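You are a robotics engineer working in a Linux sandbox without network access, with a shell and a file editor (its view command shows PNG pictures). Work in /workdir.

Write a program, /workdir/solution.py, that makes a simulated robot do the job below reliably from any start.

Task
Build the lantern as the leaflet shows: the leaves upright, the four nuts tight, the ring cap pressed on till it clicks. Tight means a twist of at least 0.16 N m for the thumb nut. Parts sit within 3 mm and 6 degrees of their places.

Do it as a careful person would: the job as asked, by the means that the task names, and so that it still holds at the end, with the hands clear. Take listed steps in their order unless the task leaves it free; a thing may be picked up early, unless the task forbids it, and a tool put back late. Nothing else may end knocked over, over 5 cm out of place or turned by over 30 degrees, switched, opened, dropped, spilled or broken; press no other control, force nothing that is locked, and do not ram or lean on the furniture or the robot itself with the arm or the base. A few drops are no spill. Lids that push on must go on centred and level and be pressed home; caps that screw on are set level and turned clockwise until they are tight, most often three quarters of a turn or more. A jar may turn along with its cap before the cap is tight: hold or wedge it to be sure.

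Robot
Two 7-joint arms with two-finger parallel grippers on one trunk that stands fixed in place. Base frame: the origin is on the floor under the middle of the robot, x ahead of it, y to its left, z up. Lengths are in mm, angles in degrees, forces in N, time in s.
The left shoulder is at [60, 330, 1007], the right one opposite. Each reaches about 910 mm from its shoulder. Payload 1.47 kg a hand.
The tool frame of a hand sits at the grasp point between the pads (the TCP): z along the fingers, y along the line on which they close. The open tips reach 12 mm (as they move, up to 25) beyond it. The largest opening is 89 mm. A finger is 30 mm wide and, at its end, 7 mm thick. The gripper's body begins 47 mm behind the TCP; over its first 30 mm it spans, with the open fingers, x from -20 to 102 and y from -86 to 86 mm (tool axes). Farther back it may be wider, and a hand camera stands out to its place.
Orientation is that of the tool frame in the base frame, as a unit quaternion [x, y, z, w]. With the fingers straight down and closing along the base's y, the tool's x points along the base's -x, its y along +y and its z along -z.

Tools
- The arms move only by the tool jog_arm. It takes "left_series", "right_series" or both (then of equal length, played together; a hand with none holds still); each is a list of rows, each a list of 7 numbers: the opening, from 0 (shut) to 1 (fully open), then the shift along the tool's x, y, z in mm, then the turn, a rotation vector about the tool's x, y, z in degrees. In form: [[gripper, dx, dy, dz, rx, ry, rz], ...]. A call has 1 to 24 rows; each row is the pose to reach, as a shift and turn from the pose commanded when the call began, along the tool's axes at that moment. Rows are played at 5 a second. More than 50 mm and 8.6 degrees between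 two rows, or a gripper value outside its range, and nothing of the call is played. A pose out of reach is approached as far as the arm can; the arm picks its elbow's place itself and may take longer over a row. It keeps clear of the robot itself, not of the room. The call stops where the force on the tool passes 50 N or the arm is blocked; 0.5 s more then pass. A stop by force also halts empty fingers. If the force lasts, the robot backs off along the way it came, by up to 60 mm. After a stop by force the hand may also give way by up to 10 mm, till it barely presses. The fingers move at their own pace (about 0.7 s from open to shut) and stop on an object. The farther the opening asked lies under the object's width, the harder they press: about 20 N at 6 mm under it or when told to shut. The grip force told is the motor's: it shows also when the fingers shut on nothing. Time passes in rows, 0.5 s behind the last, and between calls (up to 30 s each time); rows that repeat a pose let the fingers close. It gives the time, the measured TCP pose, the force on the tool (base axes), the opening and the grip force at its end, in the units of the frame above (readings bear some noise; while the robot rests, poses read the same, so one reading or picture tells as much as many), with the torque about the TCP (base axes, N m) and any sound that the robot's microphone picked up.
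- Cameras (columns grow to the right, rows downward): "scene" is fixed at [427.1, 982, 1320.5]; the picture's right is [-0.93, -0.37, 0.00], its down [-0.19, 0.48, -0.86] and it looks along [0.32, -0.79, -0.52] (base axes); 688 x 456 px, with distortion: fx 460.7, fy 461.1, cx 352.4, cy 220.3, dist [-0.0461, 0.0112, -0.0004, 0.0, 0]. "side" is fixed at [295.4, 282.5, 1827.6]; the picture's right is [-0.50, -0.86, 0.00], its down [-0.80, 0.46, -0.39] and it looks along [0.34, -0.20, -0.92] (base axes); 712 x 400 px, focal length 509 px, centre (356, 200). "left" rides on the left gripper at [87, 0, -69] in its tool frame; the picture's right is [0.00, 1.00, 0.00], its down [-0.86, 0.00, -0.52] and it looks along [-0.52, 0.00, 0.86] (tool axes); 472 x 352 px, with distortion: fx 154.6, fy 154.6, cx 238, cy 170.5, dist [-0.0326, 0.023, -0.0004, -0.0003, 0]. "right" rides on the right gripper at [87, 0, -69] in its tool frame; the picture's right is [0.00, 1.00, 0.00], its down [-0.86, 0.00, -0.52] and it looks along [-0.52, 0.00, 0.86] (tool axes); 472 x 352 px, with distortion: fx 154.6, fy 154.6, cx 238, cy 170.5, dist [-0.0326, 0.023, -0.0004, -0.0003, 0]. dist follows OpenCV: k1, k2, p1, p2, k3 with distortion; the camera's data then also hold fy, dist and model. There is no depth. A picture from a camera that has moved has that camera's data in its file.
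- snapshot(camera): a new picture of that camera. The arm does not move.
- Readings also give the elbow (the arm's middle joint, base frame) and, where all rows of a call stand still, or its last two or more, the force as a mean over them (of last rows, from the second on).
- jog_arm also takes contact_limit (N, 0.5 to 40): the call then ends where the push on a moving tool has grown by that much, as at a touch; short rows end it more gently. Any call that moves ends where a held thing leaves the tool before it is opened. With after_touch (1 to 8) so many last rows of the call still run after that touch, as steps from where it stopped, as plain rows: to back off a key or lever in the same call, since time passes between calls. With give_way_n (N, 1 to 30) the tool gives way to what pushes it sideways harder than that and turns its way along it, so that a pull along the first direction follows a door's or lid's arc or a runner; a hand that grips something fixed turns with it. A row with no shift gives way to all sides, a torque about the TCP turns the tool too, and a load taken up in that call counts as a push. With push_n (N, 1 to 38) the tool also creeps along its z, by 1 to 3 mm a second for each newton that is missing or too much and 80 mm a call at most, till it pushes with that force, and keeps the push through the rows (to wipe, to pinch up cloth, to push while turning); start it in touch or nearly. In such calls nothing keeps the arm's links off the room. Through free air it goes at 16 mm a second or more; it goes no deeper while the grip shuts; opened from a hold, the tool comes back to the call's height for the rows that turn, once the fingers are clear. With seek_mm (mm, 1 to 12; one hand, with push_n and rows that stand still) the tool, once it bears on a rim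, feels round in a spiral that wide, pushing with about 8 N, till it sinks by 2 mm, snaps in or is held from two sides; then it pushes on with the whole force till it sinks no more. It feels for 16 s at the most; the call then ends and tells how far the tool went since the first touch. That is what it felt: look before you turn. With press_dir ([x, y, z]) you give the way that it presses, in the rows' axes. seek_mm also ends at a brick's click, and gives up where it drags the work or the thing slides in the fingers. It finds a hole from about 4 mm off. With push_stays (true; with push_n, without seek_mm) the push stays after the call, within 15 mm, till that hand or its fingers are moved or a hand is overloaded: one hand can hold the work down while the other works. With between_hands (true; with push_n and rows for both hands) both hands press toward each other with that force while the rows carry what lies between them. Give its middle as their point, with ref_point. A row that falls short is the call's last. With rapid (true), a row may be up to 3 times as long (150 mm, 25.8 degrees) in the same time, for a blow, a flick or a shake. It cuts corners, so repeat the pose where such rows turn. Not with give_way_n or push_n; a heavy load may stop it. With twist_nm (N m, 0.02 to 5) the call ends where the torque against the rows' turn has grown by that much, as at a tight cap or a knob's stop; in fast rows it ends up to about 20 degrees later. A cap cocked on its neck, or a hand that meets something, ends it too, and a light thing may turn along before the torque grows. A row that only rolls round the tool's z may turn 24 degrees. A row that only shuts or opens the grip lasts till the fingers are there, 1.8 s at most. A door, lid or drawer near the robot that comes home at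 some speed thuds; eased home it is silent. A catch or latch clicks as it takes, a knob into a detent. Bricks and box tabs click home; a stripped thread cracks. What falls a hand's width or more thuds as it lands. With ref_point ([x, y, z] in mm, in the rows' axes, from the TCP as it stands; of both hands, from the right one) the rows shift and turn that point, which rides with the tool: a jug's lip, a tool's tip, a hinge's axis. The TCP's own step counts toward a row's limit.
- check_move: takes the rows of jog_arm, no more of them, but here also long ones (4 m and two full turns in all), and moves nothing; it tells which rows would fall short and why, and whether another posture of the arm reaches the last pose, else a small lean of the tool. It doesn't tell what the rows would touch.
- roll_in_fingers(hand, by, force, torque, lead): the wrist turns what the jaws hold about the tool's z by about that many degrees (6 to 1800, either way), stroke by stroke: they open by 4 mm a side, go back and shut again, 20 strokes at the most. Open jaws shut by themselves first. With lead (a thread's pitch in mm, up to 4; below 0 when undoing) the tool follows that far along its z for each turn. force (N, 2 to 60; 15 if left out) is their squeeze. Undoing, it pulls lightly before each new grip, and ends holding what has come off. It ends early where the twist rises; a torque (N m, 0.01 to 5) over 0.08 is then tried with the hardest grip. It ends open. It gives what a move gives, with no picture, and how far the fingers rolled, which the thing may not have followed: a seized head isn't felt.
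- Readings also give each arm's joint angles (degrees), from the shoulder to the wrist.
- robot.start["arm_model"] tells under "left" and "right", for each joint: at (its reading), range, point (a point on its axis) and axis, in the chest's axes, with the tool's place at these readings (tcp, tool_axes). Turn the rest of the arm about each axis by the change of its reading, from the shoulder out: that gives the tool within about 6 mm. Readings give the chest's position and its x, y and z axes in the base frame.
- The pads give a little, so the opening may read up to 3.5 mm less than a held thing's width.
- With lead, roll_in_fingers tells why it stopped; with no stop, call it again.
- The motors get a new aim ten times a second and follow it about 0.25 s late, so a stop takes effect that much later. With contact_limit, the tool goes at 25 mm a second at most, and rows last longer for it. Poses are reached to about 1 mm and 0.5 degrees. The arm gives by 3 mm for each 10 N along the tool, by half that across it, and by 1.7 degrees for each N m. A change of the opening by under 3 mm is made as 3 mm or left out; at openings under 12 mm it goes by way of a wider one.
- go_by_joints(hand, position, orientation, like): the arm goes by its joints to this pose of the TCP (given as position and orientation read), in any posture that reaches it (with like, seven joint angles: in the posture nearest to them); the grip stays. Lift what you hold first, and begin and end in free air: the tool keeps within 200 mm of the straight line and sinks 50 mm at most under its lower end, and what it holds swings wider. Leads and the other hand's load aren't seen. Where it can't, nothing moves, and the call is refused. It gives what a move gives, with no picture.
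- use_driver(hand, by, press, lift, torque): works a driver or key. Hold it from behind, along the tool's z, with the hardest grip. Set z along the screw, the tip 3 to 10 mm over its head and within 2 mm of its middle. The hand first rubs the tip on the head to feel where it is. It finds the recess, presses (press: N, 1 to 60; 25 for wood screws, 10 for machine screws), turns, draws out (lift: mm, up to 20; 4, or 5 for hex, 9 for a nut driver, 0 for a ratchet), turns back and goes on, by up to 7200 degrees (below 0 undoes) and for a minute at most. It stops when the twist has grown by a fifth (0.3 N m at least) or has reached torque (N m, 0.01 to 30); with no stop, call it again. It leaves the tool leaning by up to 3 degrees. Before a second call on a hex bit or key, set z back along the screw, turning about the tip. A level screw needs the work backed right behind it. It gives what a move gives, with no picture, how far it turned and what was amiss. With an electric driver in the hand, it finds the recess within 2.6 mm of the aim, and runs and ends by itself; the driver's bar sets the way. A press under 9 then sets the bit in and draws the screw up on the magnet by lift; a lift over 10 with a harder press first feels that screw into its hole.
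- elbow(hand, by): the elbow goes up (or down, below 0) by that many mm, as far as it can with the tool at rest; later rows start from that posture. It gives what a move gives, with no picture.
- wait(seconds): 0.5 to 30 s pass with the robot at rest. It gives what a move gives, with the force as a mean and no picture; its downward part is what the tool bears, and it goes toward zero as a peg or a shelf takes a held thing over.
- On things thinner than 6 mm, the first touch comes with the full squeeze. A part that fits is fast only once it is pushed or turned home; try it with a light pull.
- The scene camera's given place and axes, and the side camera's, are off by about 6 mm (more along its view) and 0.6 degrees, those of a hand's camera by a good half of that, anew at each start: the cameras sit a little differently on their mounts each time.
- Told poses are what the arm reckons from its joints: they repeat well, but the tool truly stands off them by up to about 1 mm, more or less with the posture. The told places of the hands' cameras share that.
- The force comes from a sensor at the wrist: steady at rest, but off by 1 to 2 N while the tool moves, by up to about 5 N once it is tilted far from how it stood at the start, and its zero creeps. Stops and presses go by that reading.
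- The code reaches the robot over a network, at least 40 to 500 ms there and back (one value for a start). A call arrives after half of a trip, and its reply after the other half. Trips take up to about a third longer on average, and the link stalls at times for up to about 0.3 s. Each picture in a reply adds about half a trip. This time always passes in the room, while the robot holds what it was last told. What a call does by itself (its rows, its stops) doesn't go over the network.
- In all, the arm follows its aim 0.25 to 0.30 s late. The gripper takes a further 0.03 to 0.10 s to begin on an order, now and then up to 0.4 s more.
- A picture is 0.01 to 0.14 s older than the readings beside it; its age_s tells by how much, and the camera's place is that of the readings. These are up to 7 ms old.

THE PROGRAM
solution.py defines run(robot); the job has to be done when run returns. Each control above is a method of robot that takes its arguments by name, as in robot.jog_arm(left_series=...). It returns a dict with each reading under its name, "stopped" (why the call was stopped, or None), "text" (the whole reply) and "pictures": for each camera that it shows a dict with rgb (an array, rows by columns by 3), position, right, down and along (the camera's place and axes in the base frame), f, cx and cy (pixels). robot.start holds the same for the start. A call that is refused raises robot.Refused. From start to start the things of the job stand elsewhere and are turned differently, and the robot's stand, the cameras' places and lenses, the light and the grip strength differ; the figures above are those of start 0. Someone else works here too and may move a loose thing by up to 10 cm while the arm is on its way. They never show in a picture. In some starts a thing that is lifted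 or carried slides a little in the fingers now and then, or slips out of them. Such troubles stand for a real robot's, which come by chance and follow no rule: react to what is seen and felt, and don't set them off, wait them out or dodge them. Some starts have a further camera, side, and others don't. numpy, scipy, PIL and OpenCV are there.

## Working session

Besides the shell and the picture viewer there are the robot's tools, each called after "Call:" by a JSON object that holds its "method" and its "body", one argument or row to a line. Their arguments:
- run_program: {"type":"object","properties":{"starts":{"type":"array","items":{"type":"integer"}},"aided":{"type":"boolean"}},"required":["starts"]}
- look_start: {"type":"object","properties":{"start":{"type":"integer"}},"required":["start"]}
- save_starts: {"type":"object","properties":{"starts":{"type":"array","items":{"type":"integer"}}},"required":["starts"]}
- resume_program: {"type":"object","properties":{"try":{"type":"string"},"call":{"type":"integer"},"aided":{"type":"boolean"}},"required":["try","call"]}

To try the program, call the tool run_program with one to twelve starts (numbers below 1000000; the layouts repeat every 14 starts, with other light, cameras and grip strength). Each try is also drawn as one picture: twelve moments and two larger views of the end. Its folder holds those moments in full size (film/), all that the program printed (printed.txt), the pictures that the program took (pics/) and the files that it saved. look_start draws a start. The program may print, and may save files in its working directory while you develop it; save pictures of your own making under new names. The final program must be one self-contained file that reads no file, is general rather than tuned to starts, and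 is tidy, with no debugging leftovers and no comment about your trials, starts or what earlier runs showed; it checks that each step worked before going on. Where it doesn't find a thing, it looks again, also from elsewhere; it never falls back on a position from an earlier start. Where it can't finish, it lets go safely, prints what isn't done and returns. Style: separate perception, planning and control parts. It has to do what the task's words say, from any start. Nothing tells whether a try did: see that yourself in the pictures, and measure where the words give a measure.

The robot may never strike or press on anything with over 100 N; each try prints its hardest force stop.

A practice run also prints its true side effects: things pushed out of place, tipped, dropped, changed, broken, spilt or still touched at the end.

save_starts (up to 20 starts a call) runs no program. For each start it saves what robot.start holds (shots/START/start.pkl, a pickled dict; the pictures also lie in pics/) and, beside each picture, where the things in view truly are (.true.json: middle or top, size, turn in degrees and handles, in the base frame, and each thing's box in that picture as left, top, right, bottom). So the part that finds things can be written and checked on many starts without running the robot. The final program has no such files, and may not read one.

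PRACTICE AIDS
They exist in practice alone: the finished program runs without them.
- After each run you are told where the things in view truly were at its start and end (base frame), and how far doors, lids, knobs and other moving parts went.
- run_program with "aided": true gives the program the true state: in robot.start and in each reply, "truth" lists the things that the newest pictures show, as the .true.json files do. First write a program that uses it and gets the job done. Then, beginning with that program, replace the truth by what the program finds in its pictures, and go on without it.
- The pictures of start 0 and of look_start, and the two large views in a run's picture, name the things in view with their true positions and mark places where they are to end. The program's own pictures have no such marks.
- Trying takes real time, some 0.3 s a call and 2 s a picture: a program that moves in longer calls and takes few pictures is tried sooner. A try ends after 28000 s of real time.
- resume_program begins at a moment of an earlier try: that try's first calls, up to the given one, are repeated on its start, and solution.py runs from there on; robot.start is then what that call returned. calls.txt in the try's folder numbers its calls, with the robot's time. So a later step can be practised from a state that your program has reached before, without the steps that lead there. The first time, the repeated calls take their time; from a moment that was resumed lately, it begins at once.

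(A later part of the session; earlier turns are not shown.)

```bash
cd /workdir && ls -la . src dev runs | head -100 && cat src/00_head.py src/10_kit.py
```

```text
.:
total 48
drwxr-xr-x  9 agent agent 4096 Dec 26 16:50 .
drwxr-xr-x 22 root  root  4096 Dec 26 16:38 ..
drwxr-xr-x  2 agent agent 4096 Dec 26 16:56 dev
drwxr-xr-x  2 agent agent 4096 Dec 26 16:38 pics
drwxr-xr-x 14 agent agent 4096 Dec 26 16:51 runs
drwxr-xr-x 16 agent agent 4096 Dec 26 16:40 shots
-rw-r--r--  1 agent agent 7838 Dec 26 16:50 solution.py
drwxr-xr-x  2 agent agent 4096 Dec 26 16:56 src
drwxr-xr-x  3 agent agent 4096 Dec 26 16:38 start0
drwxr-xr-x  2 agent agent 4096 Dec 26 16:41 view

dev:
total 68
drwxr-xr-x 2 agent agent 4096 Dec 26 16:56 .
drwxr-xr-x 9 agent agent 4096 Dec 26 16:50 ..
-rw-r--r-- 1 agent agent  633 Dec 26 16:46 crops.py
-rw-r--r-- 1 agent agent 4714 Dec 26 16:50 ctl1.py
-rw-r--r-- 1 agent agent 1216 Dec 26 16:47 geo.py
-rw-r--r-- 1 agent agent 2230 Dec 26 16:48 geo2.py
-rw-r--r-- 1 agent agent 1581 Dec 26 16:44 kin0.py
-rw-r--r-- 1 agent agent 1851 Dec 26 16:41 lib0.py
-rw-r--r-- 1 agent agent 1897 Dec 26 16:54 load.py
-rw-r--r-- 1 agent agent 3658 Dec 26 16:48 measure.py
-rw-r--r-- 1 agent agent  939 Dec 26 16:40 mont.py
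-rw-r--r-- 1 agent agent 1059 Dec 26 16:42 sheet.py
-rw-r--r-- 1 agent agent  777 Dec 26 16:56 test_find.py
-rw-r--r-- 1 agent agent  691 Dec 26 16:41 truth.py
-rw-r--r-- 1 agent agent  986 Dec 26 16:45 util0.py
-rw-r--r-- 1 agent agent 3646 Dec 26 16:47 vis1.py

runs:
total 56
drwxr-xr-x 14 agent agent 4096 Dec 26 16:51 .
drwxr-xr-x  9 agent agent 4096 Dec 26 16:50 ..
drwxr-xr-x  4 agent agent 4096 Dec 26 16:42 002_start0
drwxr-xr-x  4 agent agent 4096 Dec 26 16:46 003_start0
drwxr-xr-x  4 agent agent 4096 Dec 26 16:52 004_start1
drwxr-xr-x  4 agent agent 4096 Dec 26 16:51 004_start11
drwxr-xr-x  4 agent agent 4096 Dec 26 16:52 004_start2
drwxr-xr-x  4 agent agent 4096 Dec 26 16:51 004_start3
drwxr-xr-x  4 agent agent 4096 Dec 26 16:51 004_start4
drwxr-xr-x  4 agent agent 4096 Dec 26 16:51 004_start5
drwxr-xr-x  4 agent agent 4096 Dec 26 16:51 004_start6
drwxr-xr-x  4 agent agent 4096 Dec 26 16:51 004_start7
drwxr-xr-x  4 agent agent 4096 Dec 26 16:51 004_start8
drwxr-xr-x  4 agent agent 4096 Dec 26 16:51 004_start9

src:
total 56
drwxr-xr-x 2 agent agent  4096 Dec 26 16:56 .
drwxr-xr-x 9 agent agent  4096 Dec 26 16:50 ..
-rw-r--r-- 1 agent agent  2170 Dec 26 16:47 00_head.py
-rw-r--r-- 1 agent agent  8551 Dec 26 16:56 10_kit.py
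-rw-r--r-- 1 agent agent 14212 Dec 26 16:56 20_see.py
-rw-r--r-- 1 agent agent 13560 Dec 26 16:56 30_find.py
"""Builds the leaf lantern with two arms.

Parts of this file: frames, the kit's shapes, perception, planning, control, the job.
Lengths are in mm, angles in degrees, forces in N. A pose is a 4 x 4 matrix.
"""
import itertools

import cv2
import numpy as np
from scipy import ndimage
from scipy.spatial.transform import Rotation

# ======================================================================================
# Frames
# ======================================================================================

UP = np.array([0.0, 0.0, 1.0])


def pose(position=(0, 0, 0), rotation=None):
    T = np.eye(4)
    T[:3, 3] = position
    if rotation is not None:
        T[:3, :3] = rotation
    return T


def turn(vector):
    """Rotation matrix of a rotation vector."""
    return cv2.Rodrigues(np.radians(np.asarray(vector, float)))[0]


def turn_vector(R):
    return Rotation.from_matrix(R[:3, :3]).as_rotvec(degrees=True)


def upright(x, y, z, yaw=0.0):
    return pose((x, y, z), turn((0, 0, yaw)))


def inverse(T):
    return pose(-T[:3, :3].T @ T[:3, 3], T[:3, :3].T)


def apply(T, points):
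    return np.asarray(points, float) @ T[:3, :3].T + T[:3, 3]


def shifted(T, shift):
    """T moved by a shift that is given in the frame that T is told in."""
    return pose(T[:3, 3] + np.asarray(shift, float), T[:3, :3])


def raised(T, height):
    return shifted(T, (0, 0, height))


def yaw_of(T):
    return float(np.degrees(np.arctan2(T[1, 0], T[0, 0])))


def lean_of(T):
    return float(np.degrees(np.arccos(np.clip(T[2, 2], -1, 1))))


def wrap(angle, period=360.0):
    return (angle + period / 2) % period - period / 2


def unit(v):
    return v / np.maximum(np.linalg.norm(v, axis=-1, keepdims=True), 1e-9)


def direction(heading):
    return np.array([np.cos(np.radians(heading)), np.sin(np.radians(heading)), 0.0])


def distance(A, B):
    return float(np.linalg.norm(A[:3, 3] - B[:3, 3]))


def tool_pose(position, heading, tilt=0.0):
    """Fingers down, the camera on the side of `heading`, the finger tips swung that way by `tilt`."""
    return pose(position, turn((0, 0, heading)) @ turn((0, -tilt, 0)) @ np.diag([1.0, -1.0, -1.0]))


# ======================================================================================
# Shapes of the kit's parts and of the grippers
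# ======================================================================================

TABLE = 740.0
BASE_THICK, ROOF_THICK, POCKET = 22.0, 10.0, 6.0
ROD_OFFSET, ROD_TOP = 58.0, 163.0
POST_HEIGHT, PANE_HEIGHT, NUT_HEIGHT = 125.0, 119.0, 15.0
RACK_THICK, RACK_FLOOR = 18.0, 6.0
CHIMNEY_TOP, STUD_TOP = 60.0, 68.0
FULL_OPENING = 88.8
CORNERS = ((-1, -1), (1, -1), (1, 1), (-1, 1))


def line_samples(a, b, pitch, outward):
    """Rows of (point, tangent, outward direction) along a straight edge."""
    length = np.linalg.norm(b - a)
    n = int(np.clip(round(length / pitch), 2, 24))
    s = ((np.arange(n) + 1) / (n + 1))[:, None]
    return np.hstack([a + s * (b - a), np.tile((b - a) / length, (n, 1)), np.tile(outward, (n, 1))])


def circle_samples(centre, radius, pitch):
    n = int(np.clip(round(2 * np.pi * radius / pitch), 12, 40))
    t = np.arange(n) * 2 * np.pi / n
    radial = np.stack([np.cos(t), np.sin(t), 0 * t], 1)
    return np.hstack([centre + radius * radial, np.cross(UP, radial), radial])


class Box:
    """A solid; `material` is what it looks like, None if its outline isn't to be used."""

    def __init__(self, centre, half, material=None):
        self.centre, self.half, self.material = np.array(centre, float), np.array(half, float), material

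    def hull(self, grow=0.0):
        return self.centre + (self.half + grow) * np.array(list(itertools.product((-1, 1), repeat=3)))

    def gap(self, points):
        d = np.abs(points - self.centre) - self.half
        return np.linalg.norm(np.maximum(d, 0), axis=1) + np.minimum(d.max(1), 0)

    def hides(self, points, eye, grow):
        half = np.maximum(self.half + grow, 0.05)
        start, step = points - self.centre, eye - points
        step = np.where(np.abs(step) < 1e-9, 1e-9, step)
        a, b = (-half - start) / step, (half - start) / step
        return np.maximum(np.minimum(a, b).max(1), 0) < np.minimum(np.maximum(a, b).min(1), 1)

    def outline(self, eye, pitch):
        sight, edges = eye - self.centre, []
        for k, (si, sj) in itertools.product(range(3), CORNERS):
            i, j = (k + 1) % 3, (k + 2) % 3
            if self.half[k] > 3 and (si * sight[i] > self.half[i]) != (sj * sight[j] > self.half[j]):
                outward = si * np.eye(3)[i] + sj * np.eye(3)[j]
                middle, along = self.centre + outward * self.half, np.eye(3)[k] * self.half
                edges.append(line_samples(middle - along, middle + along, pitch, outward))
        return edges


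class Cone:
    """An upright solid of radius r0 at the height z0 and r1 at z1."""

    def __init__(self, z0, r0, z1, r1, material=None, x=0.0, y=0.0, rims=(True, True)):
        self.z0, self.r0, self.z1, self.r1, self.material, self.rims = z0, r0, z1, r1, material, rims
        self.axis, self.slope = np.array([x, y, 0.0]), (r1 - r0) / (z1 - z0)

    def hull(self, grow=0.0):
        return np.vstack([circle_samples(self.axis + z * UP, r + grow, 1e3)[:, :3]
                          for z, r in ((self.z0 - grow, self.r0), (self.z1 + grow, self.r1))])

    def gap(self, points):
        p = points - self.axis
        z = np.clip(p[:, 2], self.z0, self.z1)
        d = np.stack([(np.hypot(p[:, 0], p[:, 1]) - self.r0 - self.slope * (z - self.z0)) / np.hypot(1, self.slope),
                      np.maximum(self.z0 - p[:, 2], p[:, 2] - self.z1)], 1)
        return np.linalg.norm(np.maximum(d, 0), axis=1) + np.minimum(d.max(1), 0)

    def hides(self, points, eye, grow):
        start, step = points - self.axis, eye - points
        dz = np.where(np.abs(step[:, 2]) < 1e-9, 1e-9, step[:, 2])
        a, b = (self.z0 - grow - start[:, 2]) / dz, (self.z1 + grow - start[:, 2]) / dz
        enter, leave = np.maximum(np.minimum(a, b), 0), np.minimum(np.maximum(a, b), 1)
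        r, dr = self.r0 + grow + self.slope * (start[:, 2] - self.z0), self.slope * dz
        A = (step[:, :2] ** 2).sum(1) - dr ** 2
        B = (start[:, :2] * step[:, :2]).sum(1) - r * dr
        C = (start[:, :2] ** 2).sum(1) - r ** 2
        nearest = np.clip(-B / np.maximum(A, 1e-9), enter, leave)
        return (enter < leave) & (np.min([A * t * t + 2 * B * t + C for t in (enter, nearest, leave)], 0) < 0)

    def outline(self, eye, pitch):
        sight, edges = eye - self.axis, []
        radius = self.r0 + self.slope * (sight[2] - self.z0)
        ends = ((self.z0, self.r0, sight[2] < self.z0), (self.z1, self.r1, sight[2] > self.z1))
        for z, r, face_seen in itertools.compress(ends, self.rims):
            rim = circle_samples(self.axis + z * UP, r, pitch)
            edges.append(rim[(rim[:, 6:] @ sight > radius) != face_seen])
        aside = np.hypot(sight[0], sight[1])
        if aside > abs(radius) and self.z1 - self.z0 > 6:
            for sign in (-1, 1):
                radial = direction(np.degrees(np.arctan2(sight[1], sight[0]) + sign * np.arccos(radius / aside)))
                edges.append(line_samples(self.axis + self.r0 * radial + self.z0 * UP,
                                          self.axis + self.r1 * radial + self.z1 * UP, pitch, radial))
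        return edges


class Shape:
    """Solids and dark holes (x, y, z, radius) in a frame at the middle of the part's foot."""

    def __init__(self, solids, holes=(), count=1, symmetry=0):
        self.solids, self.holes, self.count, self.symmetry = solids, holes, count, symmetry
        self.hull = np.vstack([solid.hull() for solid in solids])
        self.height = self.hull[:, 2].max()
        self.radius = np.hypot(self.hull[:, 0], self.hull[:, 1]).max()

    def outline(self, eye, pitch):
        """Pairs of (material, samples) for the edges that may show from `eye`."""
        edges = [(s.material, e) for s in self.solids if s.material for e in s.outline(eye, pitch)]
        return edges + [("hole", circle_samples(np.array([x, y, z]), r, pitch))
                        for x, y, z, r in self.holes if eye[2] - z > 0.3 * np.hypot(eye[0] - x, eye[1] - y)]


SHAPES = {
    "base": Shape([Box((0, 0, 10.8), (76.8, 76.8, 10.8), "wood")]
                  + [Cone(24, 2.6, ROD_TOP, 2.6, "steel", a * ROD_OFFSET, b * ROD_OFFSET, (False, False))
                     for a, b in CORNERS], symmetry=90),
    "roof": Shape([Box((0, 0, 4.8), (76.8, 76.8, 4.8), "wood"), Cone(10, 43, 32, 18, "copper", rims=(True, False)),
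                   Cone(32, 18, CHIMNEY_TOP, 18, "metal", rims=(False, True)),
                   Cone(CHIMNEY_TOP, 8, STUD_TOP, 8, "metal", rims=(False, True))],
                  [(a * ROD_OFFSET, b * ROD_OFFSET, ROOF_THICK, 3.4) for a, b in CORNERS], symmetry=90),
    "post": Shape([Box((0, 0, 62.4), (11.7, 11.7, 62.4), "wood")], [(0, 0, 124, 3.45)], 4, 360),
    "pane": Shape([Box((0, 0, 59.5), (49.3, 1.5, 59.4), "film")], count=4, symmetry=180),
    "dish": Shape([Cone(0, 26.8, 20, 26.8, "brass")]),
    "candle": Shape([Cone(0, 20.6, 70, 20.6, "wax"), Cone(70, 1, 77, 1)]),
    "nut": Shape([Cone(0, 7.5, 4.5, 7.5), Cone(4.5, 11.4, NUT_HEIGHT, 11.4, "brass")], [(0, 0, NUT_HEIGHT, 2.85)], 4),
    "cap": Shape([Cone(0, 24.9, 8.7, 24.9, "copper"), Cone(8.7, 24.9, 24, 6), Box((0, 0, 39.5), (15.5, 2, 15.5))],
                 symmetry=180),
    "post rack": Shape([Box((0, 0, 9), (33, 33, 9))]),
    "pane rack": Shape([Box((0, 0, 9), (64, 34, 9))]),
}
RING_CENTRE, RING_RADIUS = 39.5, 13.5


def tip_reach(opening):
    """How far the finger tips stand beyond the TCP; they swing on 55 mm links."""
    return np.sqrt(55.0 ** 2 - (35.5 - (FULL_OPENING - opening) / 2) ** 2) - 30.0


def gripper_solids(opening):
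    """Body, knuckles and fingers in the tool frame."""
    tip, half = tip_reach(opening), opening / 2
    solids = [Box((0, 0, -61), (29, 50, 14)), Box((0, 0, -160), (39, 52, 85))]
    for side in (-1, 1):
        solids += [Box((0, side * (half + 4), tip - 19), (15, 4, 19)),
                   Box((0, side * (half + 13), tip - 42), (14, 13, 12)),
                   Box((0, side * (half + 22), tip - 62), (15, 20, 14))]
    return solids


class Part:
    """A thing of the job. While `hand` names a hand, `pose` is told in that hand's tool frame."""

    def __init__(self, kind, where):
        self.kind, self.shape, self.pose = kind, SHAPES[kind], where
        self.hand, self.mounted = None, False

    def pose_in(self, tools):
        return tools[self.hand] @ self.pose if self.hand else self.pose

    @property
    def xy(self):
        return self.pose[:2, 3]
```

```bash
cd /workdir && cat src/20_see.py
```

```text
# ======================================================================================
# Perception: pictures, and fitting shapes to their edges
# ======================================================================================

def ramp(values, low, high):
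    return np.clip((values - low) / (high - low), 0, 1)


def structure_tensor(image):
    smooth = cv2.GaussianBlur(image, (0, 0), 0.8)
    dx, dy = (cv2.Sobel(smooth, -1, *order, scale=0.125) for order in ((1, 0), (0, 1)))
    return np.dstack([(dx * dx).sum(2), (dx * dy).sum(2), (dy * dy).sum(2)])


class Camera:
    """What is learnt about one camera: how it sits off its told place, and the table's colour in it."""

    def __init__(self, name):
        self.name, self.on_hand = name, name in ("left", "right")
        self.offset, self.table_tint = np.eye(4), None


def told_pose(picture):
    u, _, v = np.linalg.svd(np.array([picture["right"], picture["down"], picture["along"]]).T)
    return pose(picture["position"], u @ v)


class View:
    """One picture, with the poses and openings of both hands at its time."""

    def __init__(self, camera, picture, tools, openings):
        self.camera, self.tools, self.openings = camera, tools, openings
        self.told, self.nudge = told_pose(picture), np.eye(4)
        self.focal = np.array([picture["f"], picture.get("fy", picture["f"])])
        self.centre = np.array([picture["cx"], picture["cy"]]) - 0.5
        self.lens = np.asarray(picture.get("dist", np.zeros(5)), float)
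        self.image = cv2.GaussianBlur(picture["rgb"].astype(np.float32), (0, 0), 0.5)
        self.size = np.array(self.image.shape[1::-1])
        self.maps = {}

    @property
    def pose(self):
        return self.told @ self.camera.offset @ self.nudge

    def pixels(self, local):
        """Pixels of points that are given in the camera's frame."""
        flat = np.clip(local[:, :2] / np.maximum(local[:, 2:], 1e-3), -2.2, 2.2)
        x, y = flat[:, 0], flat[:, 1]
        k1, k2, p1, p2, k3 = self.lens
        rr = x * x + y * y
        r2 = np.minimum(rr, 1.3 * ((self.size / 2 / self.focal) ** 2).sum())
        gain = 1 + r2 * (k1 + r2 * (k2 + r2 * k3))
        bent = np.stack([x * gain + 2 * p1 * x * y + p2 * (rr + 2 * x * x),
                         y * gain + 2 * p2 * x * y + p1 * (rr + 2 * y * y)], 1)
        return bent * self.focal + self.centre

    def project(self, points, border=2):
        """Pixels of points of the room, and which of them lie in the picture."""
        local = apply(inverse(self.pose), points)
        pixels = self.pixels(local)
        return pixels, (local[:, 2] > 10) & ((pixels >= border) & (pixels <= self.size - 1 - border)).all(1)

    def obstacles(self, parts, clear=("pane",)):
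        """Triples of (owner, pose, solid) for the grippers and for the parts that can't be seen through."""
        found = [(None, self.tools[side], solid) for side in self.tools for solid in gripper_solids(self.openings[side])]
        return found + [(part, part.pose_in(self.tools), solid)
                        for part in parts if part.kind not in clear for solid in part.shape.solids]

    def sees(self, points, obstacles, owner=None):
        """Which points lie in the picture with nothing in front of them."""
        seen, eye = self.project(points, 4)[1], self.pose[:3, 3]
        frame = None
        for part, where, solid in obstacles:
            if where is not frame:
                frame, back = where, inverse(where)
                local, local_eye = apply(back, points), apply(back, eye)
            seen &= ~solid.hides(local, local_eye, -0.5 if part is owner and part else 1.5)
        return seen

    def uncovered(self, parts, grow=3.0):
        """Mask of the pixels that show neither a gripper nor one of the parts."""
        mask, back = np.ones(self.image.shape[:2], np.uint8), inverse(self.pose)
        for _, where, solid in self.obstacles(parts, clear=()):
            local = apply(back @ where, solid.hull(grow))
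            if local[:, 2].max() > 20:
                local[:, 2] = np.maximum(local[:, 2], 5)
                cv2.fillConvexPoly(mask, cv2.convexHull(np.round(self.pixels(local)).astype(np.int32)), 0)
        return mask.astype(np.float32)

    def read(self, picture, pixels):
        """Values of a picture or map at pixels, given in an array of any shape."""
        flat = np.asarray(pixels, np.float32).reshape(-1, 2)
        padded = np.zeros((-(-max(len(flat), 1) // 256) * 256, 2), np.float32)
        padded[:len(flat)] = flat
        values = cv2.remap(picture, padded.reshape(-1, 256, 2), None, cv2.INTER_LINEAR, borderMode=cv2.BORDER_REPLICATE)
        return values.reshape(len(padded), -1)[:len(flat)].reshape(pixels.shape[:-1] + picture.shape[2:])

    def tints(self):
        """Redness, yellowness and lightness of each pixel, as logarithms."""
        r, g, b = np.log(cv2.GaussianBlur(self.image, (0, 0), 0.6) + 6).transpose(2, 0, 1)
        return np.dstack([r - g, g - b, g])

    def map(self, name):
        """How much each pixel looks like a material (0 to 1); colours are taken against the table's."""
        if not self.maps:
            tints = self.tints()
            like_table = np.abs(tints[..., :2] - self.camera.table_tint[:2]).sum(2) < 0.05
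            like_table &= tints[..., 2] > self.camera.table_tint[2] - 0.7
            table = np.median(tints[like_table], 0) if like_table.sum() > 500 else self.camera.table_tint
            red, yellow, light = (tints - table).astype(np.float32).transpose(2, 0, 1)
            lit = ramp(light, -1.9, -1.5)
            leaf = ramp(red - yellow, 0.2, 0.32) * ramp(red, 0.35, 0.45)
            self.maps = {
                "light": light,
                "table": ramp(np.abs(red) + np.abs(yellow) - 0.15 * np.minimum(-light, 0.5).clip(0), 0.09, 0.05)
                * ramp(light, -0.9, -0.6),
                "paper": ramp(yellow, -0.06, -0.11) * ramp(red, -0.14, -0.09) * ramp(light, -0.6, -0.35),
                "wood": ramp(red, 0.11, 0.18) * ramp(red, 0.44, 0.36) * ramp(yellow, 0.36, 0.25)
                * ramp(light, -0.2, -0.45) * lit,
                "brass": np.maximum(ramp(yellow - 0.9 * red, 0.08, 0.22) * lit,
                                    ramp(light, 0.15, 0.3) * ramp(yellow - red, 0.03, 0.1)),
                "copper": ramp(red, 0.28, 0.38) * ramp(yellow, 0.12, 0.24) * ramp(yellow - red, 0.2, 0.08),
                "amber": np.maximum(ramp(yellow, 0.17, 0.3) * ramp(red, 0.12, 0.19), leaf),
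                "leaf": leaf,
                "hole": ramp(light, -0.5, -1.6),
                "tensor": structure_tensor(self.image),
            }
        return self.maps.get(name)


def learn_table_tint(camera, views):
    """The table's colour in this camera: the commonest one where the table top is expected."""
    spots = np.array([(x, y, TABLE) for x in range(520, 920, 10) for y in range(-400, 560, 10)], float)
    tints = []
    for view in views:
        pixels, inside = view.project(spots)
        inside &= view.read(view.uncovered([]), pixels) > 0.9
        tints.append(view.read(view.tints(), pixels[inside]))
    tints = np.vstack(tints)
    tints = tints[tints[:, 2] > np.percentile(tints[:, 2], 30)]
    tint = np.median(tints, 0)
    for width in (0.15, 0.08, 0.05):
        tint = np.median(tints[np.abs(tints[:, :2] - tint[:2]).sum(1) < width], 0)
    camera.table_tint = tint


class Edges:
    """Where the outline of a part is expected in a view, and how far from there the picture's edges lie."""

    def __init__(self, view, part, obstacles, reach):
        where, back = part.pose_in(view.tools), inverse(view.pose)
        eye = apply(inverse(where), view.pose[:3, 3])
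        groups = part.shape.outline(eye, 2.5 * np.linalg.norm(eye) / view.focal[0])
        samples = np.vstack([edge for _, edge in groups] or [np.zeros((0, 9))])
        materials = np.repeat([material for material, _ in groups], [len(edge) for _, edge in groups])
        seen = view.sees(apply(where, samples[:, :3]), obstacles, part)
        samples, materials = samples[seen], materials[seen]
        self.view, self.part, self.count, self.materials = view, part, len(samples), materials
        self.points = apply(where, samples[:, :3])
        self.local = apply(back, self.points)
        self.pixels = view.pixels(self.local)
        image_of = lambda vectors: view.pixels(self.local + vectors @ (back @ where)[:3, :3].T) - self.pixels
        along = unit(image_of(samples[:, 3:6]))
        across = along[:, ::-1] * (1, -1)
        self.across = across * np.where((across * image_of(samples[:, 6:])).sum(1) < 0, -1, 1)[:, None]
        self.miss, self.weight = self.search(along, reach) if self.count else (np.zeros(0), np.zeros(0))

    def search(self, along, reach):
        view, steps = self.view, np.arange(-reach - 2, reach + 2.01, 0.5)
        line = self.pixels[:, None] + self.across[:, None] * steps[None, :, None]
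        profile = np.mean([view.read(view.image, line + k * along[:, None]) for k in (-1, 0, 1)], 0)
        contrast = np.linalg.norm(profile[:, 4:] - profile[:, :-4], axis=2)
        steps, line = steps[2:-2], line[:, 2:-2]
        fits = np.ones_like(contrast)
        for material in set(self.materials):
            chosen = self.materials == material
            if view.map(material) is not None:
                inner, outer = (view.read(view.map(material), line[chosen] + k * self.across[chosen, None]) for k in (-2, 2))
                fits[chosen] = 0.25 + 0.75 * ramp(inner - outer, 0.0, 0.5)
        peaks = np.zeros_like(contrast)
        peaks[:, 1:-1] = (contrast[:, 1:-1] >= contrast[:, :-2]) & (contrast[:, 1:-1] > contrast[:, 2:])
        merit = peaks * np.sqrt(contrast) * fits * np.exp(-0.5 * (steps / (reach + 0.5)) ** 2)
        rows, best = np.arange(self.count), np.clip(merit.argmax(1), 1, len(steps) - 2)
        before, peak, after = (contrast[rows, best + k] for k in (-1, 0, 1))
        miss = steps[best] + np.clip(0.25 * (before - after) / np.minimum(before - 2 * peak + after, -1e-6), -0.25, 0.25)
        full = np.where(self.materials == "wax", 22.0, 45.0)
        weight = ramp(peak / full, 0.2, 1.0) * fits[rows, best] * (merit.max(1) > 0)
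        return miss, weight * np.where(self.materials == "steel", 0.4, 1.0)

    def slopes(self):
        """Change of each sample's place across its edge for each mm that it moves in the camera's frame."""
        return np.stack([((self.view.pixels(self.local + 0.01 * axis) - self.pixels) * self.across).sum(1) * 100
                         for axis in np.eye(3)], 1)


def twist_rows(points, slopes):
    """Derivatives by a shift (mm) and by a turn (degrees) about the origin."""
    return np.hstack([slopes, np.radians(np.cross(points, slopes))])


def nudged(T, twist, pivot):
    R = turn(twist[3:])
    return pose(pivot + twist[:3] - R @ pivot, R) @ T


RIGID = (0, 0, 0, 0, 0, 0)
ON_TABLE = (15, 15, 0, 0, 0, 15)
ARM_SLACK = (0.35, 0.35, 0.35, 0.05, 0.05, 0.05)
MOUNT_SLACK = (4, 4, 4, 0.4, 0.4, 0.4)


def fit(views, freedom, scenery=(), reaches=(6, 3, 1.5, 1.5), slack=None, calibrate=False):
    """Move parts till their outlines lie on the edges in the views.

    `freedom` gives for each part how far it may be off: three shifts and three turns, along the room's axes
    about the part's foot, or for a held part along the tool's axes about the TCP. `slack` gives the same for the
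    views that may move; with `calibrate` the cameras' seats are fitted too. `scenery` may hide the parts.
    """
    unknowns = dict(freedom)
    unknowns.update(slack or {})
    unknowns.update({view.camera: MOUNT_SLACK for view in views if calibrate})
    column = {thing: slice(6 * i, 6 * i + 6) for i, thing in enumerate(unknowns)}
    stiffness = np.maximum(np.concatenate([np.asarray(s, float) for s in unknowns.values()]), 1e-4) ** -2
    moved, everything = np.zeros(len(stiffness)), list(dict.fromkeys([*freedom, *scenery]))
    for reach in reaches:
        blocks = []
        for view in views:
            obstacles = view.obstacles(everything)
            for part in freedom:
                edges = Edges(view, part, obstacles, reach)
                if edges.count < 3:
                    continue
                slopes = edges.slopes()
                frame = view.tools[part.hand] if part.hand else pose(part.pose[:3, 3])
                rows = {part: twist_rows(apply(inverse(frame), edges.points), slopes @ view.pose[:3, :3].T @ frame[:3, :3])}
                rows.update({thing: -twist_rows(edges.local, slopes) for thing in (view, view.camera) if thing in column})
                columns = np.concatenate([np.arange(len(moved))[column[thing]] for thing in rows])
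                blocks.append((columns, np.hstack(list(rows.values())), edges.miss, edges.weight))
        step = np.zeros(len(moved))
        for scale in (reach, reach / 2, reach / 3, reach / 3):
            normal, pull = np.diag(stiffness), -stiffness * moved
            for columns, J, miss, weight in blocks:
                w = 1.5 * weight / (1 + ((miss - J @ step[columns]) / scale) ** 2) ** 2
                normal[np.ix_(columns, columns)] += J.T @ (J * w[:, None])
                pull[columns] += J.T @ (w * miss)
            step = np.linalg.solve(normal, pull)
        moved += step
        for thing in unknowns:
            twist = step[column[thing]]
            if isinstance(thing, Part):
                thing.pose = nudged(thing.pose, twist, np.zeros(3) if thing.hand else thing.pose[:3, 3])
            elif isinstance(thing, View):
                thing.nudge = thing.nudge @ pose(twist[:3], turn(twist[3:]))
            else:
                thing.offset = thing.offset @ pose(twist[:3], turn(twist[3:]))


def support(views, part, scenery=()):
    """The share of the part's visible outline that the pictures bear out."""
    found = count = 0
    for view in views:
        edges = Edges(view, part, view.obstacles(dict.fromkeys([part, *scenery])), 2.5)
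        used = edges.materials != "steel"
        found += (ramp(edges.weight, 0.1, 0.4) * ramp(np.abs(edges.miss), 1.3, 0.7))[used].sum()
        count += used.sum()
    return found / max(count, 12)
```

```bash
cd /workdir && cat src/30_find.py; cat dev/ctl1.py
```

```text
# ======================================================================================
# Perception: finding the parts and the free table top
# ======================================================================================

WHOLE_TABLE = ((420, 1020), (-720, 860))


class Overhead:
    """What the views agree on in level slices of the room, on a grid seen from above."""

    def __init__(self, views, known, window=WHOLE_TABLE, cell=3.0):
        self.views, self.cell, self.layers, self.slices = views, cell, {}, {}
        self.masks = [view.uncovered(known) for view in views]
        self.x, self.y = np.meshgrid(*(np.arange(low, high, cell) for low, high in window), indexing="ij")

    def slice(self, height):
        """For each view: the cells that it shows, their pixels and the points themselves."""
        if height not in self.slices:
            points = np.stack([self.x.ravel(), self.y.ravel(), np.full(self.x.size, TABLE + height)], 1)
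            self.slices[height] = []
            for view, mask in zip(self.views, self.masks):
                near = np.flatnonzero(np.linalg.norm(points - view.pose[:3, 3], axis=1) < 3.6 * view.focal[0])
                pixels, inside = view.project(points[near])
                inside &= view.read(mask, pixels) > 0.5
                self.slices[height].append((view, near[inside], pixels[inside].astype(np.float32), points[near[inside]]))
        return self.slices[height]

    def layer(self, feature, height, along=None):
        """Mean over the views of a material's map, or of the strength of edges that run `along`."""
        key = (feature, height, along)
        if key not in self.layers:
            total, count = np.zeros((2, self.x.size), np.float32)
            for view, cells, pixels, points in self.slice(height):
                count[cells] += 1
                if along is None:
                    total[cells] += view.read(view.map(feature), pixels)
                    continue
                u, v = unit(view.project(points + along)[0] - pixels).T
                xx, xy, yy = view.read(view.map("tensor"), pixels).T
                lengthwise = np.maximum(xx * u * u + 2 * xy * u * v + yy * v * v, 0)
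                crosswise = np.maximum(xx + yy - lengthwise, 0)
                total[cells] += ramp(np.sqrt(crosswise) - np.sqrt(lengthwise), 1.0, 6.0 if feature == "faint edge" else 12.0)
            self.layers[key] = (total / (count + 0.5)).reshape(self.x.shape)
        return self.layers[key]

    def match(self, probes, rest):
        """Score of a part at each cell, if it stands as the pose `rest` does at the origin."""
        score = np.zeros(self.x.shape, np.float32)
        for feature, weight, samples in probes:
            points = apply(rest, samples[:, :3])
            for point, tangent in zip(points, samples[:, 3:6] @ rest[:3, :3].T):
                along = None
                if feature.endswith("edge"):
                    heading = round(np.degrees(np.arctan2(tangent[1], tangent[0])) / 15) * 15 % 180
                    along = tuple(UP if abs(tangent[2]) > 0.7 else direction(heading))
                shift = np.float32([[1, 0, -point[1] / self.cell], [0, 1, -point[0] / self.cell]])
                layer = self.layer(feature, round(point[2] / 2) * 2, along)
                score += weight / len(points) * cv2.warpAffine(layer, shift, layer.shape[::-1])
        return score

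    def candidates(self, probes, rests, count, spacing):
        """The best places, as pairs of (score, pose)."""
        scores = np.array([self.match(probes, rest) for rest in rests])
        best, which, found = scores.max(0), scores.argmax(0), []
        for _ in range(count):
            i = np.unravel_index(best.argmax(), best.shape)
            found.append((float(best[i]), shifted(rests[which[i]], (self.x[i], self.y[i], TABLE))))
            best[np.hypot(self.x - self.x[i], self.y - self.y[i]) < spacing] = -9
        return found


def ring(radius, z):
    return circle_samples(z * UP, radius, 1e3)


def square(half, z, pitch=40):
    corners = [np.array([a * half, b * half, z], float) for a, b in CORNERS]
    return np.vstack([line_samples(corners[k - 1], corners[k], pitch, UP) for k in range(4)])


def stroke(a, b, pitch):
    return line_samples(np.array(a, float), np.array(b, float), pitch, UP)


def plate_probes(z):
    return [("wood", 0.3, square(64, z)), ("wood", 0.3, square(73, z)),
            ("wood", -0.3, square(81, z)), ("wood", -0.3, square(90, z))]


# For each kind: what should (weight above 0) and should not show at points of its frame.
PROBES = {
    "base": plate_probes(22) + [("wood", 0.4, ring(20, 22))],
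    "roof": plate_probes(10) + [("copper", 0.4, ring(28, 22))],
    "post": [("hole", 1.0, ring(1, 124)), ("hole", -1.0, ring(8, 124)), ("wood", 0.4, ring(8, 124)),
             ("edge", 0.4, square(12, 124, 8))],
    "pane": [("edge", 0.4, stroke((-49, 0, 118), (49, 0, 118), 10)),
             ("edge", 0.2, stroke((-49.5, 0, 34), (-49.5, 0, 114), 25)),
             ("edge", 0.2, stroke((49.5, 0, 34), (49.5, 0, 114), 25)),
             ("leaf", 0.3, stroke((-24, 0, 54), (24, 0, 54), 10)), ("amber", 0.1, stroke((-49, 0, 94), (49, 0, 94), 14))],
    "dish": [("brass", 0.6, ring(23, 20)), ("brass", 0.4, ring(12, 10)), ("brass", -1.0, ring(37, 10))],
    "cap": [("copper", 1.0, ring(17, 10)), ("copper", -1.0, ring(35, 10))],
    "nut": [("brass", 1.0, ring(7, 14)), ("brass", -1.0, ring(20, 10))],
    "candle": [("faint edge", 0.8, ring(20.6, 70)), ("faint edge", -0.5, ring(12, 70)), ("table", 0.3, ring(12, 70)),
               ("light", 0.5, ring(15, 70)), ("table", -0.1, ring(30, 70))],
}
# For each kind: the least score and the least support with which it counts as found.
ENOUGH = {"base": (0.5, 0.5), "roof": (0.5, 0.5), "post": (0.5, 0.45), "pane": (0.35, 0.35),
          "dish": (0.35, 0.45), "cap": (0.35, 0.45), "nut": (0.3, 0.4), "candle": (0.3, 0.3)}
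RACKED = ("post", "pane")
FREEDOM = {kind: ON_TABLE if kind in ("base", "roof") else (15, 15, 0, 0, 0, 0) for kind in PROBES}
FREEDOM.update(post=(15, 15, 0, 0.5, 0.5, 15), pane=(15, 15, 0, 1, 1, 15))


def rack_under(part):
    """The piece of its rack that a racked part stands in."""
    return Part(part.kind + " rack", upright(*part.xy, TABLE, yaw_of(part.pose)))


def standing_poses(kind):
    yaws = {"base": range(0, 90, 4), "roof": range(0, 90, 4), "post": range(0, 90, 15), "pane": range(0, 180, 4)}
    return [upright(0, 0, RACK_FLOOR if kind in RACKED else 0, yaw) for yaw in yaws.get(kind, [0])]


def overlap(a, b):
    """Whether two parts would stand in each other."""
    return any(solid.gap(apply(inverse(q.pose) @ p.pose, [s.hull().mean(0) for s in p.shape.solids])).min() < 8
               for p, q in ((a, b), (b, a)) for solid in q.shape.solids)


def find(views, kind, wanted, known, window=WHOLE_TABLE, rough=False):
    """Up to `wanted` parts of a kind among what the known parts leave unexplained, the surest first.
    With `rough`, the cameras' seats are not yet known."""
    least_score, least_support = ENOUGH[kind]
    overhead = Overhead(views, known, window, 2.0 if kind == "post" else 3.0)
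    found = []
    for score, where in overhead.candidates(PROBES[kind], standing_poses(kind), wanted + 3, 25):
        part = Part(kind, where)
        if score < least_score or any(overlap(part, other) for other in known):
            continue
        if not rough:
            scenery = known + ([rack_under(part)] if kind in RACKED else [])
            fit(views, {part: FREEDOM[kind]}, scenery, (3, 2, 1.5))
            backing = support(views, part, scenery)
            if backing < least_support:
                continue
            score += backing
        found.append((score, part))
    parts = []
    for _, part in sorted(found, key=lambda pair: -pair[0]):
        if len(parts) < wanted and not any(overlap(part, other) for other in parts):
            parts.append(part)
    return parts


def groove_evidence(views, post, scenery):
    """For the four faces of a post: how much darker their middle is than their sides, and how well that is seen."""
    darkness, weight = np.zeros(4), np.zeros(4)
    heights, offsets = np.linspace(25, 115, 10), np.array([-8, -6.5, -1.5, 0, 1.5, 6.5, 8])
    for view in views:
        where, obstacles = post.pose_in(view.tools), view.obstacles(dict.fromkeys([post, *scenery]))
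        eye = apply(inverse(where), view.pose[:3, 3])
        for face in range(4):
            normal = direction(90 * face)
            local = 12 * normal + heights[:, None, None] * UP + offsets[None, :, None] * np.cross(UP, normal)
            points = apply(where, local.reshape(-1, 3))
            pixels = view.project(points)[0].reshape(len(heights), -1, 2)
            lengthwise = unit(np.gradient(pixels[:, 3], axis=0))
            span = np.abs(((pixels[:, -1] - pixels[:, 0]) * lengthwise[:, ::-1] * (1, -1)).sum(1))
            rows = view.sees(points, obstacles, post).reshape(len(heights), -1).all(1) & (span > 4)
            if eye @ normal > 20 and rows.any():
                light = view.read(view.map("light"), pixels[rows])
                dip = np.minimum(light[:, :2].max(1), light[:, 5:].max(1)) - light[:, 2:5].min(1)
                w = np.minimum(span[rows] - 3, 8) / 80
                darkness[face] += w @ np.clip(dip, 0, 0.4)
                weight[face] += w.sum()
    return darkness / np.maximum(weight, 1e-6), weight


def orient_post(views, post, scenery):
    """Turn the post's frame so that its grooves face +x and +y; gives the lead over the next best way."""
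    darkness, weight = groove_evidence(views, post, scenery)
    grooved = np.clip((darkness - 0.11) / 0.08, -1, 1) * np.minimum(weight, 1)
    merit = grooved + np.roll(grooved, -1)
    post.pose = post.pose @ upright(0, 0, 0, 90 * merit.argmax())
    return merit.max() - np.sort(merit)[-2]


class TableTop:
    """The table's edges, and how high the things stand that are no part of the job."""

    def __init__(self, views, parts):
        overhead = Overhead(views, parts, cell=4.0)
        self.origin, self.cell, x, y = np.array([overhead.x[0, 0], overhead.y[0, 0]]), overhead.cell, overhead.x, overhead.y
        spots = np.array([part.xy for part in parts])
        across, along = (overhead.layer("faint edge", 0, tuple(direction(heading))) for heading in (90, 0))
        self.front = self.edge(across, x, y, spots[:, 0].min() - 10, spots[:, 1])
        self.right = self.edge(along, y, x, spots[:, 1].min() - 10, [self.front[0] + 20, self.front[0] + 400])
        self.left = self.edge(along, -y, x, -spots[:, 1].max() - 10, [self.front[0] + 20, self.front[0] + 400])
        paper = ndimage.binary_opening((overhead.layer("paper", 0) > 0.3) & (x > self.front[0] + 150)
                                       & (self.inside(np.stack([x, y], -1)) > 10), iterations=2)
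        leaflet = np.zeros(x.shape, np.uint8)
        if paper.any():
            labels = ndimage.label(ndimage.binary_dilation(paper, iterations=4))[0]
            cells = np.argwhere(paper & (labels == np.bincount(labels[paper]).argmax()))
            cv2.fillConvexPoly(leaflet, cv2.convexHull(cells[:, ::-1].astype(np.int32)), 1)
            leaflet = np.maximum.accumulate(leaflet, axis=0)
        leaflet[x > 1000] = 1
        self.leaflet = (ndimage.distance_transform_edt(1 - leaflet) - ndimage.distance_transform_edt(leaflet)) * self.cell

    def edge(self, strength, depth, run, limit, extent):
        """The line depth = offset + slope * run, short of `limit`, along which the edges are strongest."""
        cells = (run > np.min(extent)) & (run < np.max(extent)) & (depth < limit)
        best = (0.0, limit - 10, 0.0)
        for slope in np.linspace(-0.12, 0.12, 25):
            bins = np.round((limit + 150 - depth[cells] + slope * run[cells]) / self.cell).astype(int)
            votes = np.bincount(np.maximum(bins, 0), strength[cells], minlength=1)
            best = max(best, (votes.max(), limit + 150 - votes.argmax() * self.cell, slope))
        return best[1:]

    def inside(self, points):
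        """How far points lie within the table's edges."""
        x, y = points[..., 0], points[..., 1]
        return np.min([depth - offset - slope * run for (offset, slope), depth, run in
                       ((self.front, x, y), (self.right, y, x), (self.left, -y, x))], 0)

    def leaflet_gap(self, points):
        """How far points keep from the leaflet, which leans back from its foot."""
        cells = ((points[:, :2] - self.origin) / self.cell).T
        from_foot = ndimage.map_coordinates(self.leaflet, cells, order=1, mode="nearest")
        return 0.9 * from_foot + 0.4 * (points[:, 2] - TABLE)


def take_stock(views, cameras):
    """Find the kit in the views, and calibrate the cameras on it. Gives the parts and the racks."""
    parts = []
    for kind in ("roof", "base"):
        parts += find(views, kind, 1, parts, rough=True)
    for camera in cameras:
        camera.offset = np.eye(4)
    if parts:
        fit(views, {part: ON_TABLE for part in parts}, (), (8, 5, 3, 2), calibrate=True)
    racks = []
    for kind in ("post", "pane", "dish", "cap", "nut", "candle"):
        found = find(views, kind, SHAPES[kind].count, parts + racks)
        parts += found
        racks += [rack_under(part) for part in found if kind in RACKED]
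    if parts:
        fit(views, {part: FREEDOM[part.kind] for part in parts}, racks, (2, 1.5),
            {view: ARM_SLACK for view in views}, calibrate=True)
    return parts, racks

FULL_OPENING = 88.8
def heading_of(T):
    return float(np.degrees(np.arctan2(T[0, 1], -T[1, 1])))
LOG=open('log.txt','w')
def log(*a): print(*a,file=LOG,flush=True)
np.set_printoptions(precision=2,suppress=True,linewidth=220)
class Chain:
    def __init__(self, start, side):
        model = start["arm_model"][side]
        chest = pose(start["chest position"], np.array(start["chest axes"]).T)
        self.zero = np.array(model["at"])
        self.low, self.high = np.array(model["range"]).T
        self.points = apply(chest, model["point"])
        self.axes = unit(np.array(model["axis"]) @ chest[:3, :3].T)
        self.tool = chest @ pose(model["tcp"], np.array(model["tool_axes"]).T)
        self.shoulder = self.points[0]
    def forward(self, angles):
        T, points, axes = np.eye(4), [], []
        for point, axis, change in zip(self.points, self.axes, angles - self.zero):
            points.append(apply(T, point)); axes.append(T[:3, :3] @ axis)
            R = turn(axis * change); T = T @ pose(point - R @ point, R)
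        return T @ self.tool, np.array(points), np.array(axes)
    def bearing(self, T):
        d = T[:3, 3] - self.shoulder
        return float(np.degrees(np.arctan2(d[1], d[0])))
    def posture(self, goal):
        sense = self.axes[0][2]; bearing = self.bearing(goal)
        q = np.array([sense * bearing, 15, 0, 100, 0, 55, -sense * wrap(heading_of(goal) - bearing)])
        for _ in range(40):
            T, points, axes = self.forward(q)
            miss = np.r_[(goal[:3, 3] - T[:3, 3]) / 300, np.radians(turn_vector(goal[:3, :3] @ T[:3, :3].T))]
            J = np.vstack([np.cross(axes, T[:3, 3] - points).T / 300, axes.T]); J[:, 2] = 0
            step = J.T @ np.linalg.solve(J @ J.T + 1e-3 * np.eye(6), miss)
            q = np.clip(q + np.degrees(step) / max(1, np.abs(step).max() / 0.3), self.low + 2, self.high - 2)
        return q
class Hand:
    def __init__(self, robot, side):
        self.robot, self.side = robot, side
        self.chain = Chain(robot.start, side)
        self.read(robot.start); self.aim = self.at.copy(); self.opening = FULL_OPENING
    def read(self, reply):
        get = lambda name: reply[self.side + "_" + name]
        self.at = pose(get("position"), Rotation.from_quat(get("orientation")).as_matrix())
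        self.force, self.moment = np.array(get("contact_force")), np.array(get("moment"))
        self.width, self.squeeze, self.joints = get("grip_width"), get("gripper_force"), np.array(get("joint angles"))
        self.reply = reply
        return reply
    def show(self,tag=''):
        extra=[l for l in self.reply['text'].split('\n') if not l.startswith(('left_','right_','t:','chest','left joints','right joints'))]
        log(tag,self.side[0],'t',self.reply['t'],self.at[:3,3],'d',self.at[:3,3]-self.aim[:3,3],turn_vector(self.at[:3,:3]@self.aim[:3,:3].T),'F',self.force,'M',self.moment,'w',self.width,self.squeeze,*extra)
    def path(self, A, B, step=45.0, swing=8.0):
        ha, hb = (self.chain.bearing(T) + wrap(heading_of(T) - self.chain.bearing(T)) for T in (A, B))
        rest_a, rest_b = turn((0, 0, -ha)) @ A[:3, :3], turn((0, 0, -hb)) @ B[:3, :3]
        rest = turn_vector(rest_a.T @ rest_b)
        n = int(max(1, np.ceil(distance(A, B) / step), np.ceil(np.hypot(hb - ha, np.linalg.norm(rest)) / swing)))
        return [pose(A[:3, 3] + s * (B[:3, 3] - A[:3, 3]), turn((0, 0, ha + s * (hb - ha))) @ rest_a @ turn(s * rest))
                for s in np.arange(1, n + 1) / n]
    def play(self, poses, **options):
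        for first in range(0, len(poses), 20):
            chunk, back = poses[first:first + 20], inverse(self.aim)
            rows = [[min(1.0,self.opening / FULL_OPENING), *(back @ T)[:3, 3].tolist(), *turn_vector(back @ T).tolist()] for T in chunk]
            reply = self.read(self.robot.jog_arm(**{self.side + "_series": rows}, **options))
            self.aim = chunk[-1]
            if reply["stopped"] or 'push_n' in options:
                self.aim = self.at.copy()
                break
        return reply
    def move(self, *goals, step=45.0, settle=0, **options):
        poses = [self.aim]
        for goal in goals: poses += self.path(poses[-1], goal, step)
        return self.play(poses[1:] + poses[-1:] * settle, **options)
    def grip(self, opening):
        self.opening = opening
        return self.play([self.aim])
    def wait(self,s=0.5): return self.read(self.robot.wait(seconds=s))
    def swing_to(self, goal):
        self.read(self.robot.go_by_joints(hand=self.side, position=goal[:3, 3].tolist(),
                  orientation=Rotation.from_matrix(goal[:3, :3]).as_quat().tolist(), like=self.chain.posture(goal).tolist()))
        self.aim = goal
```

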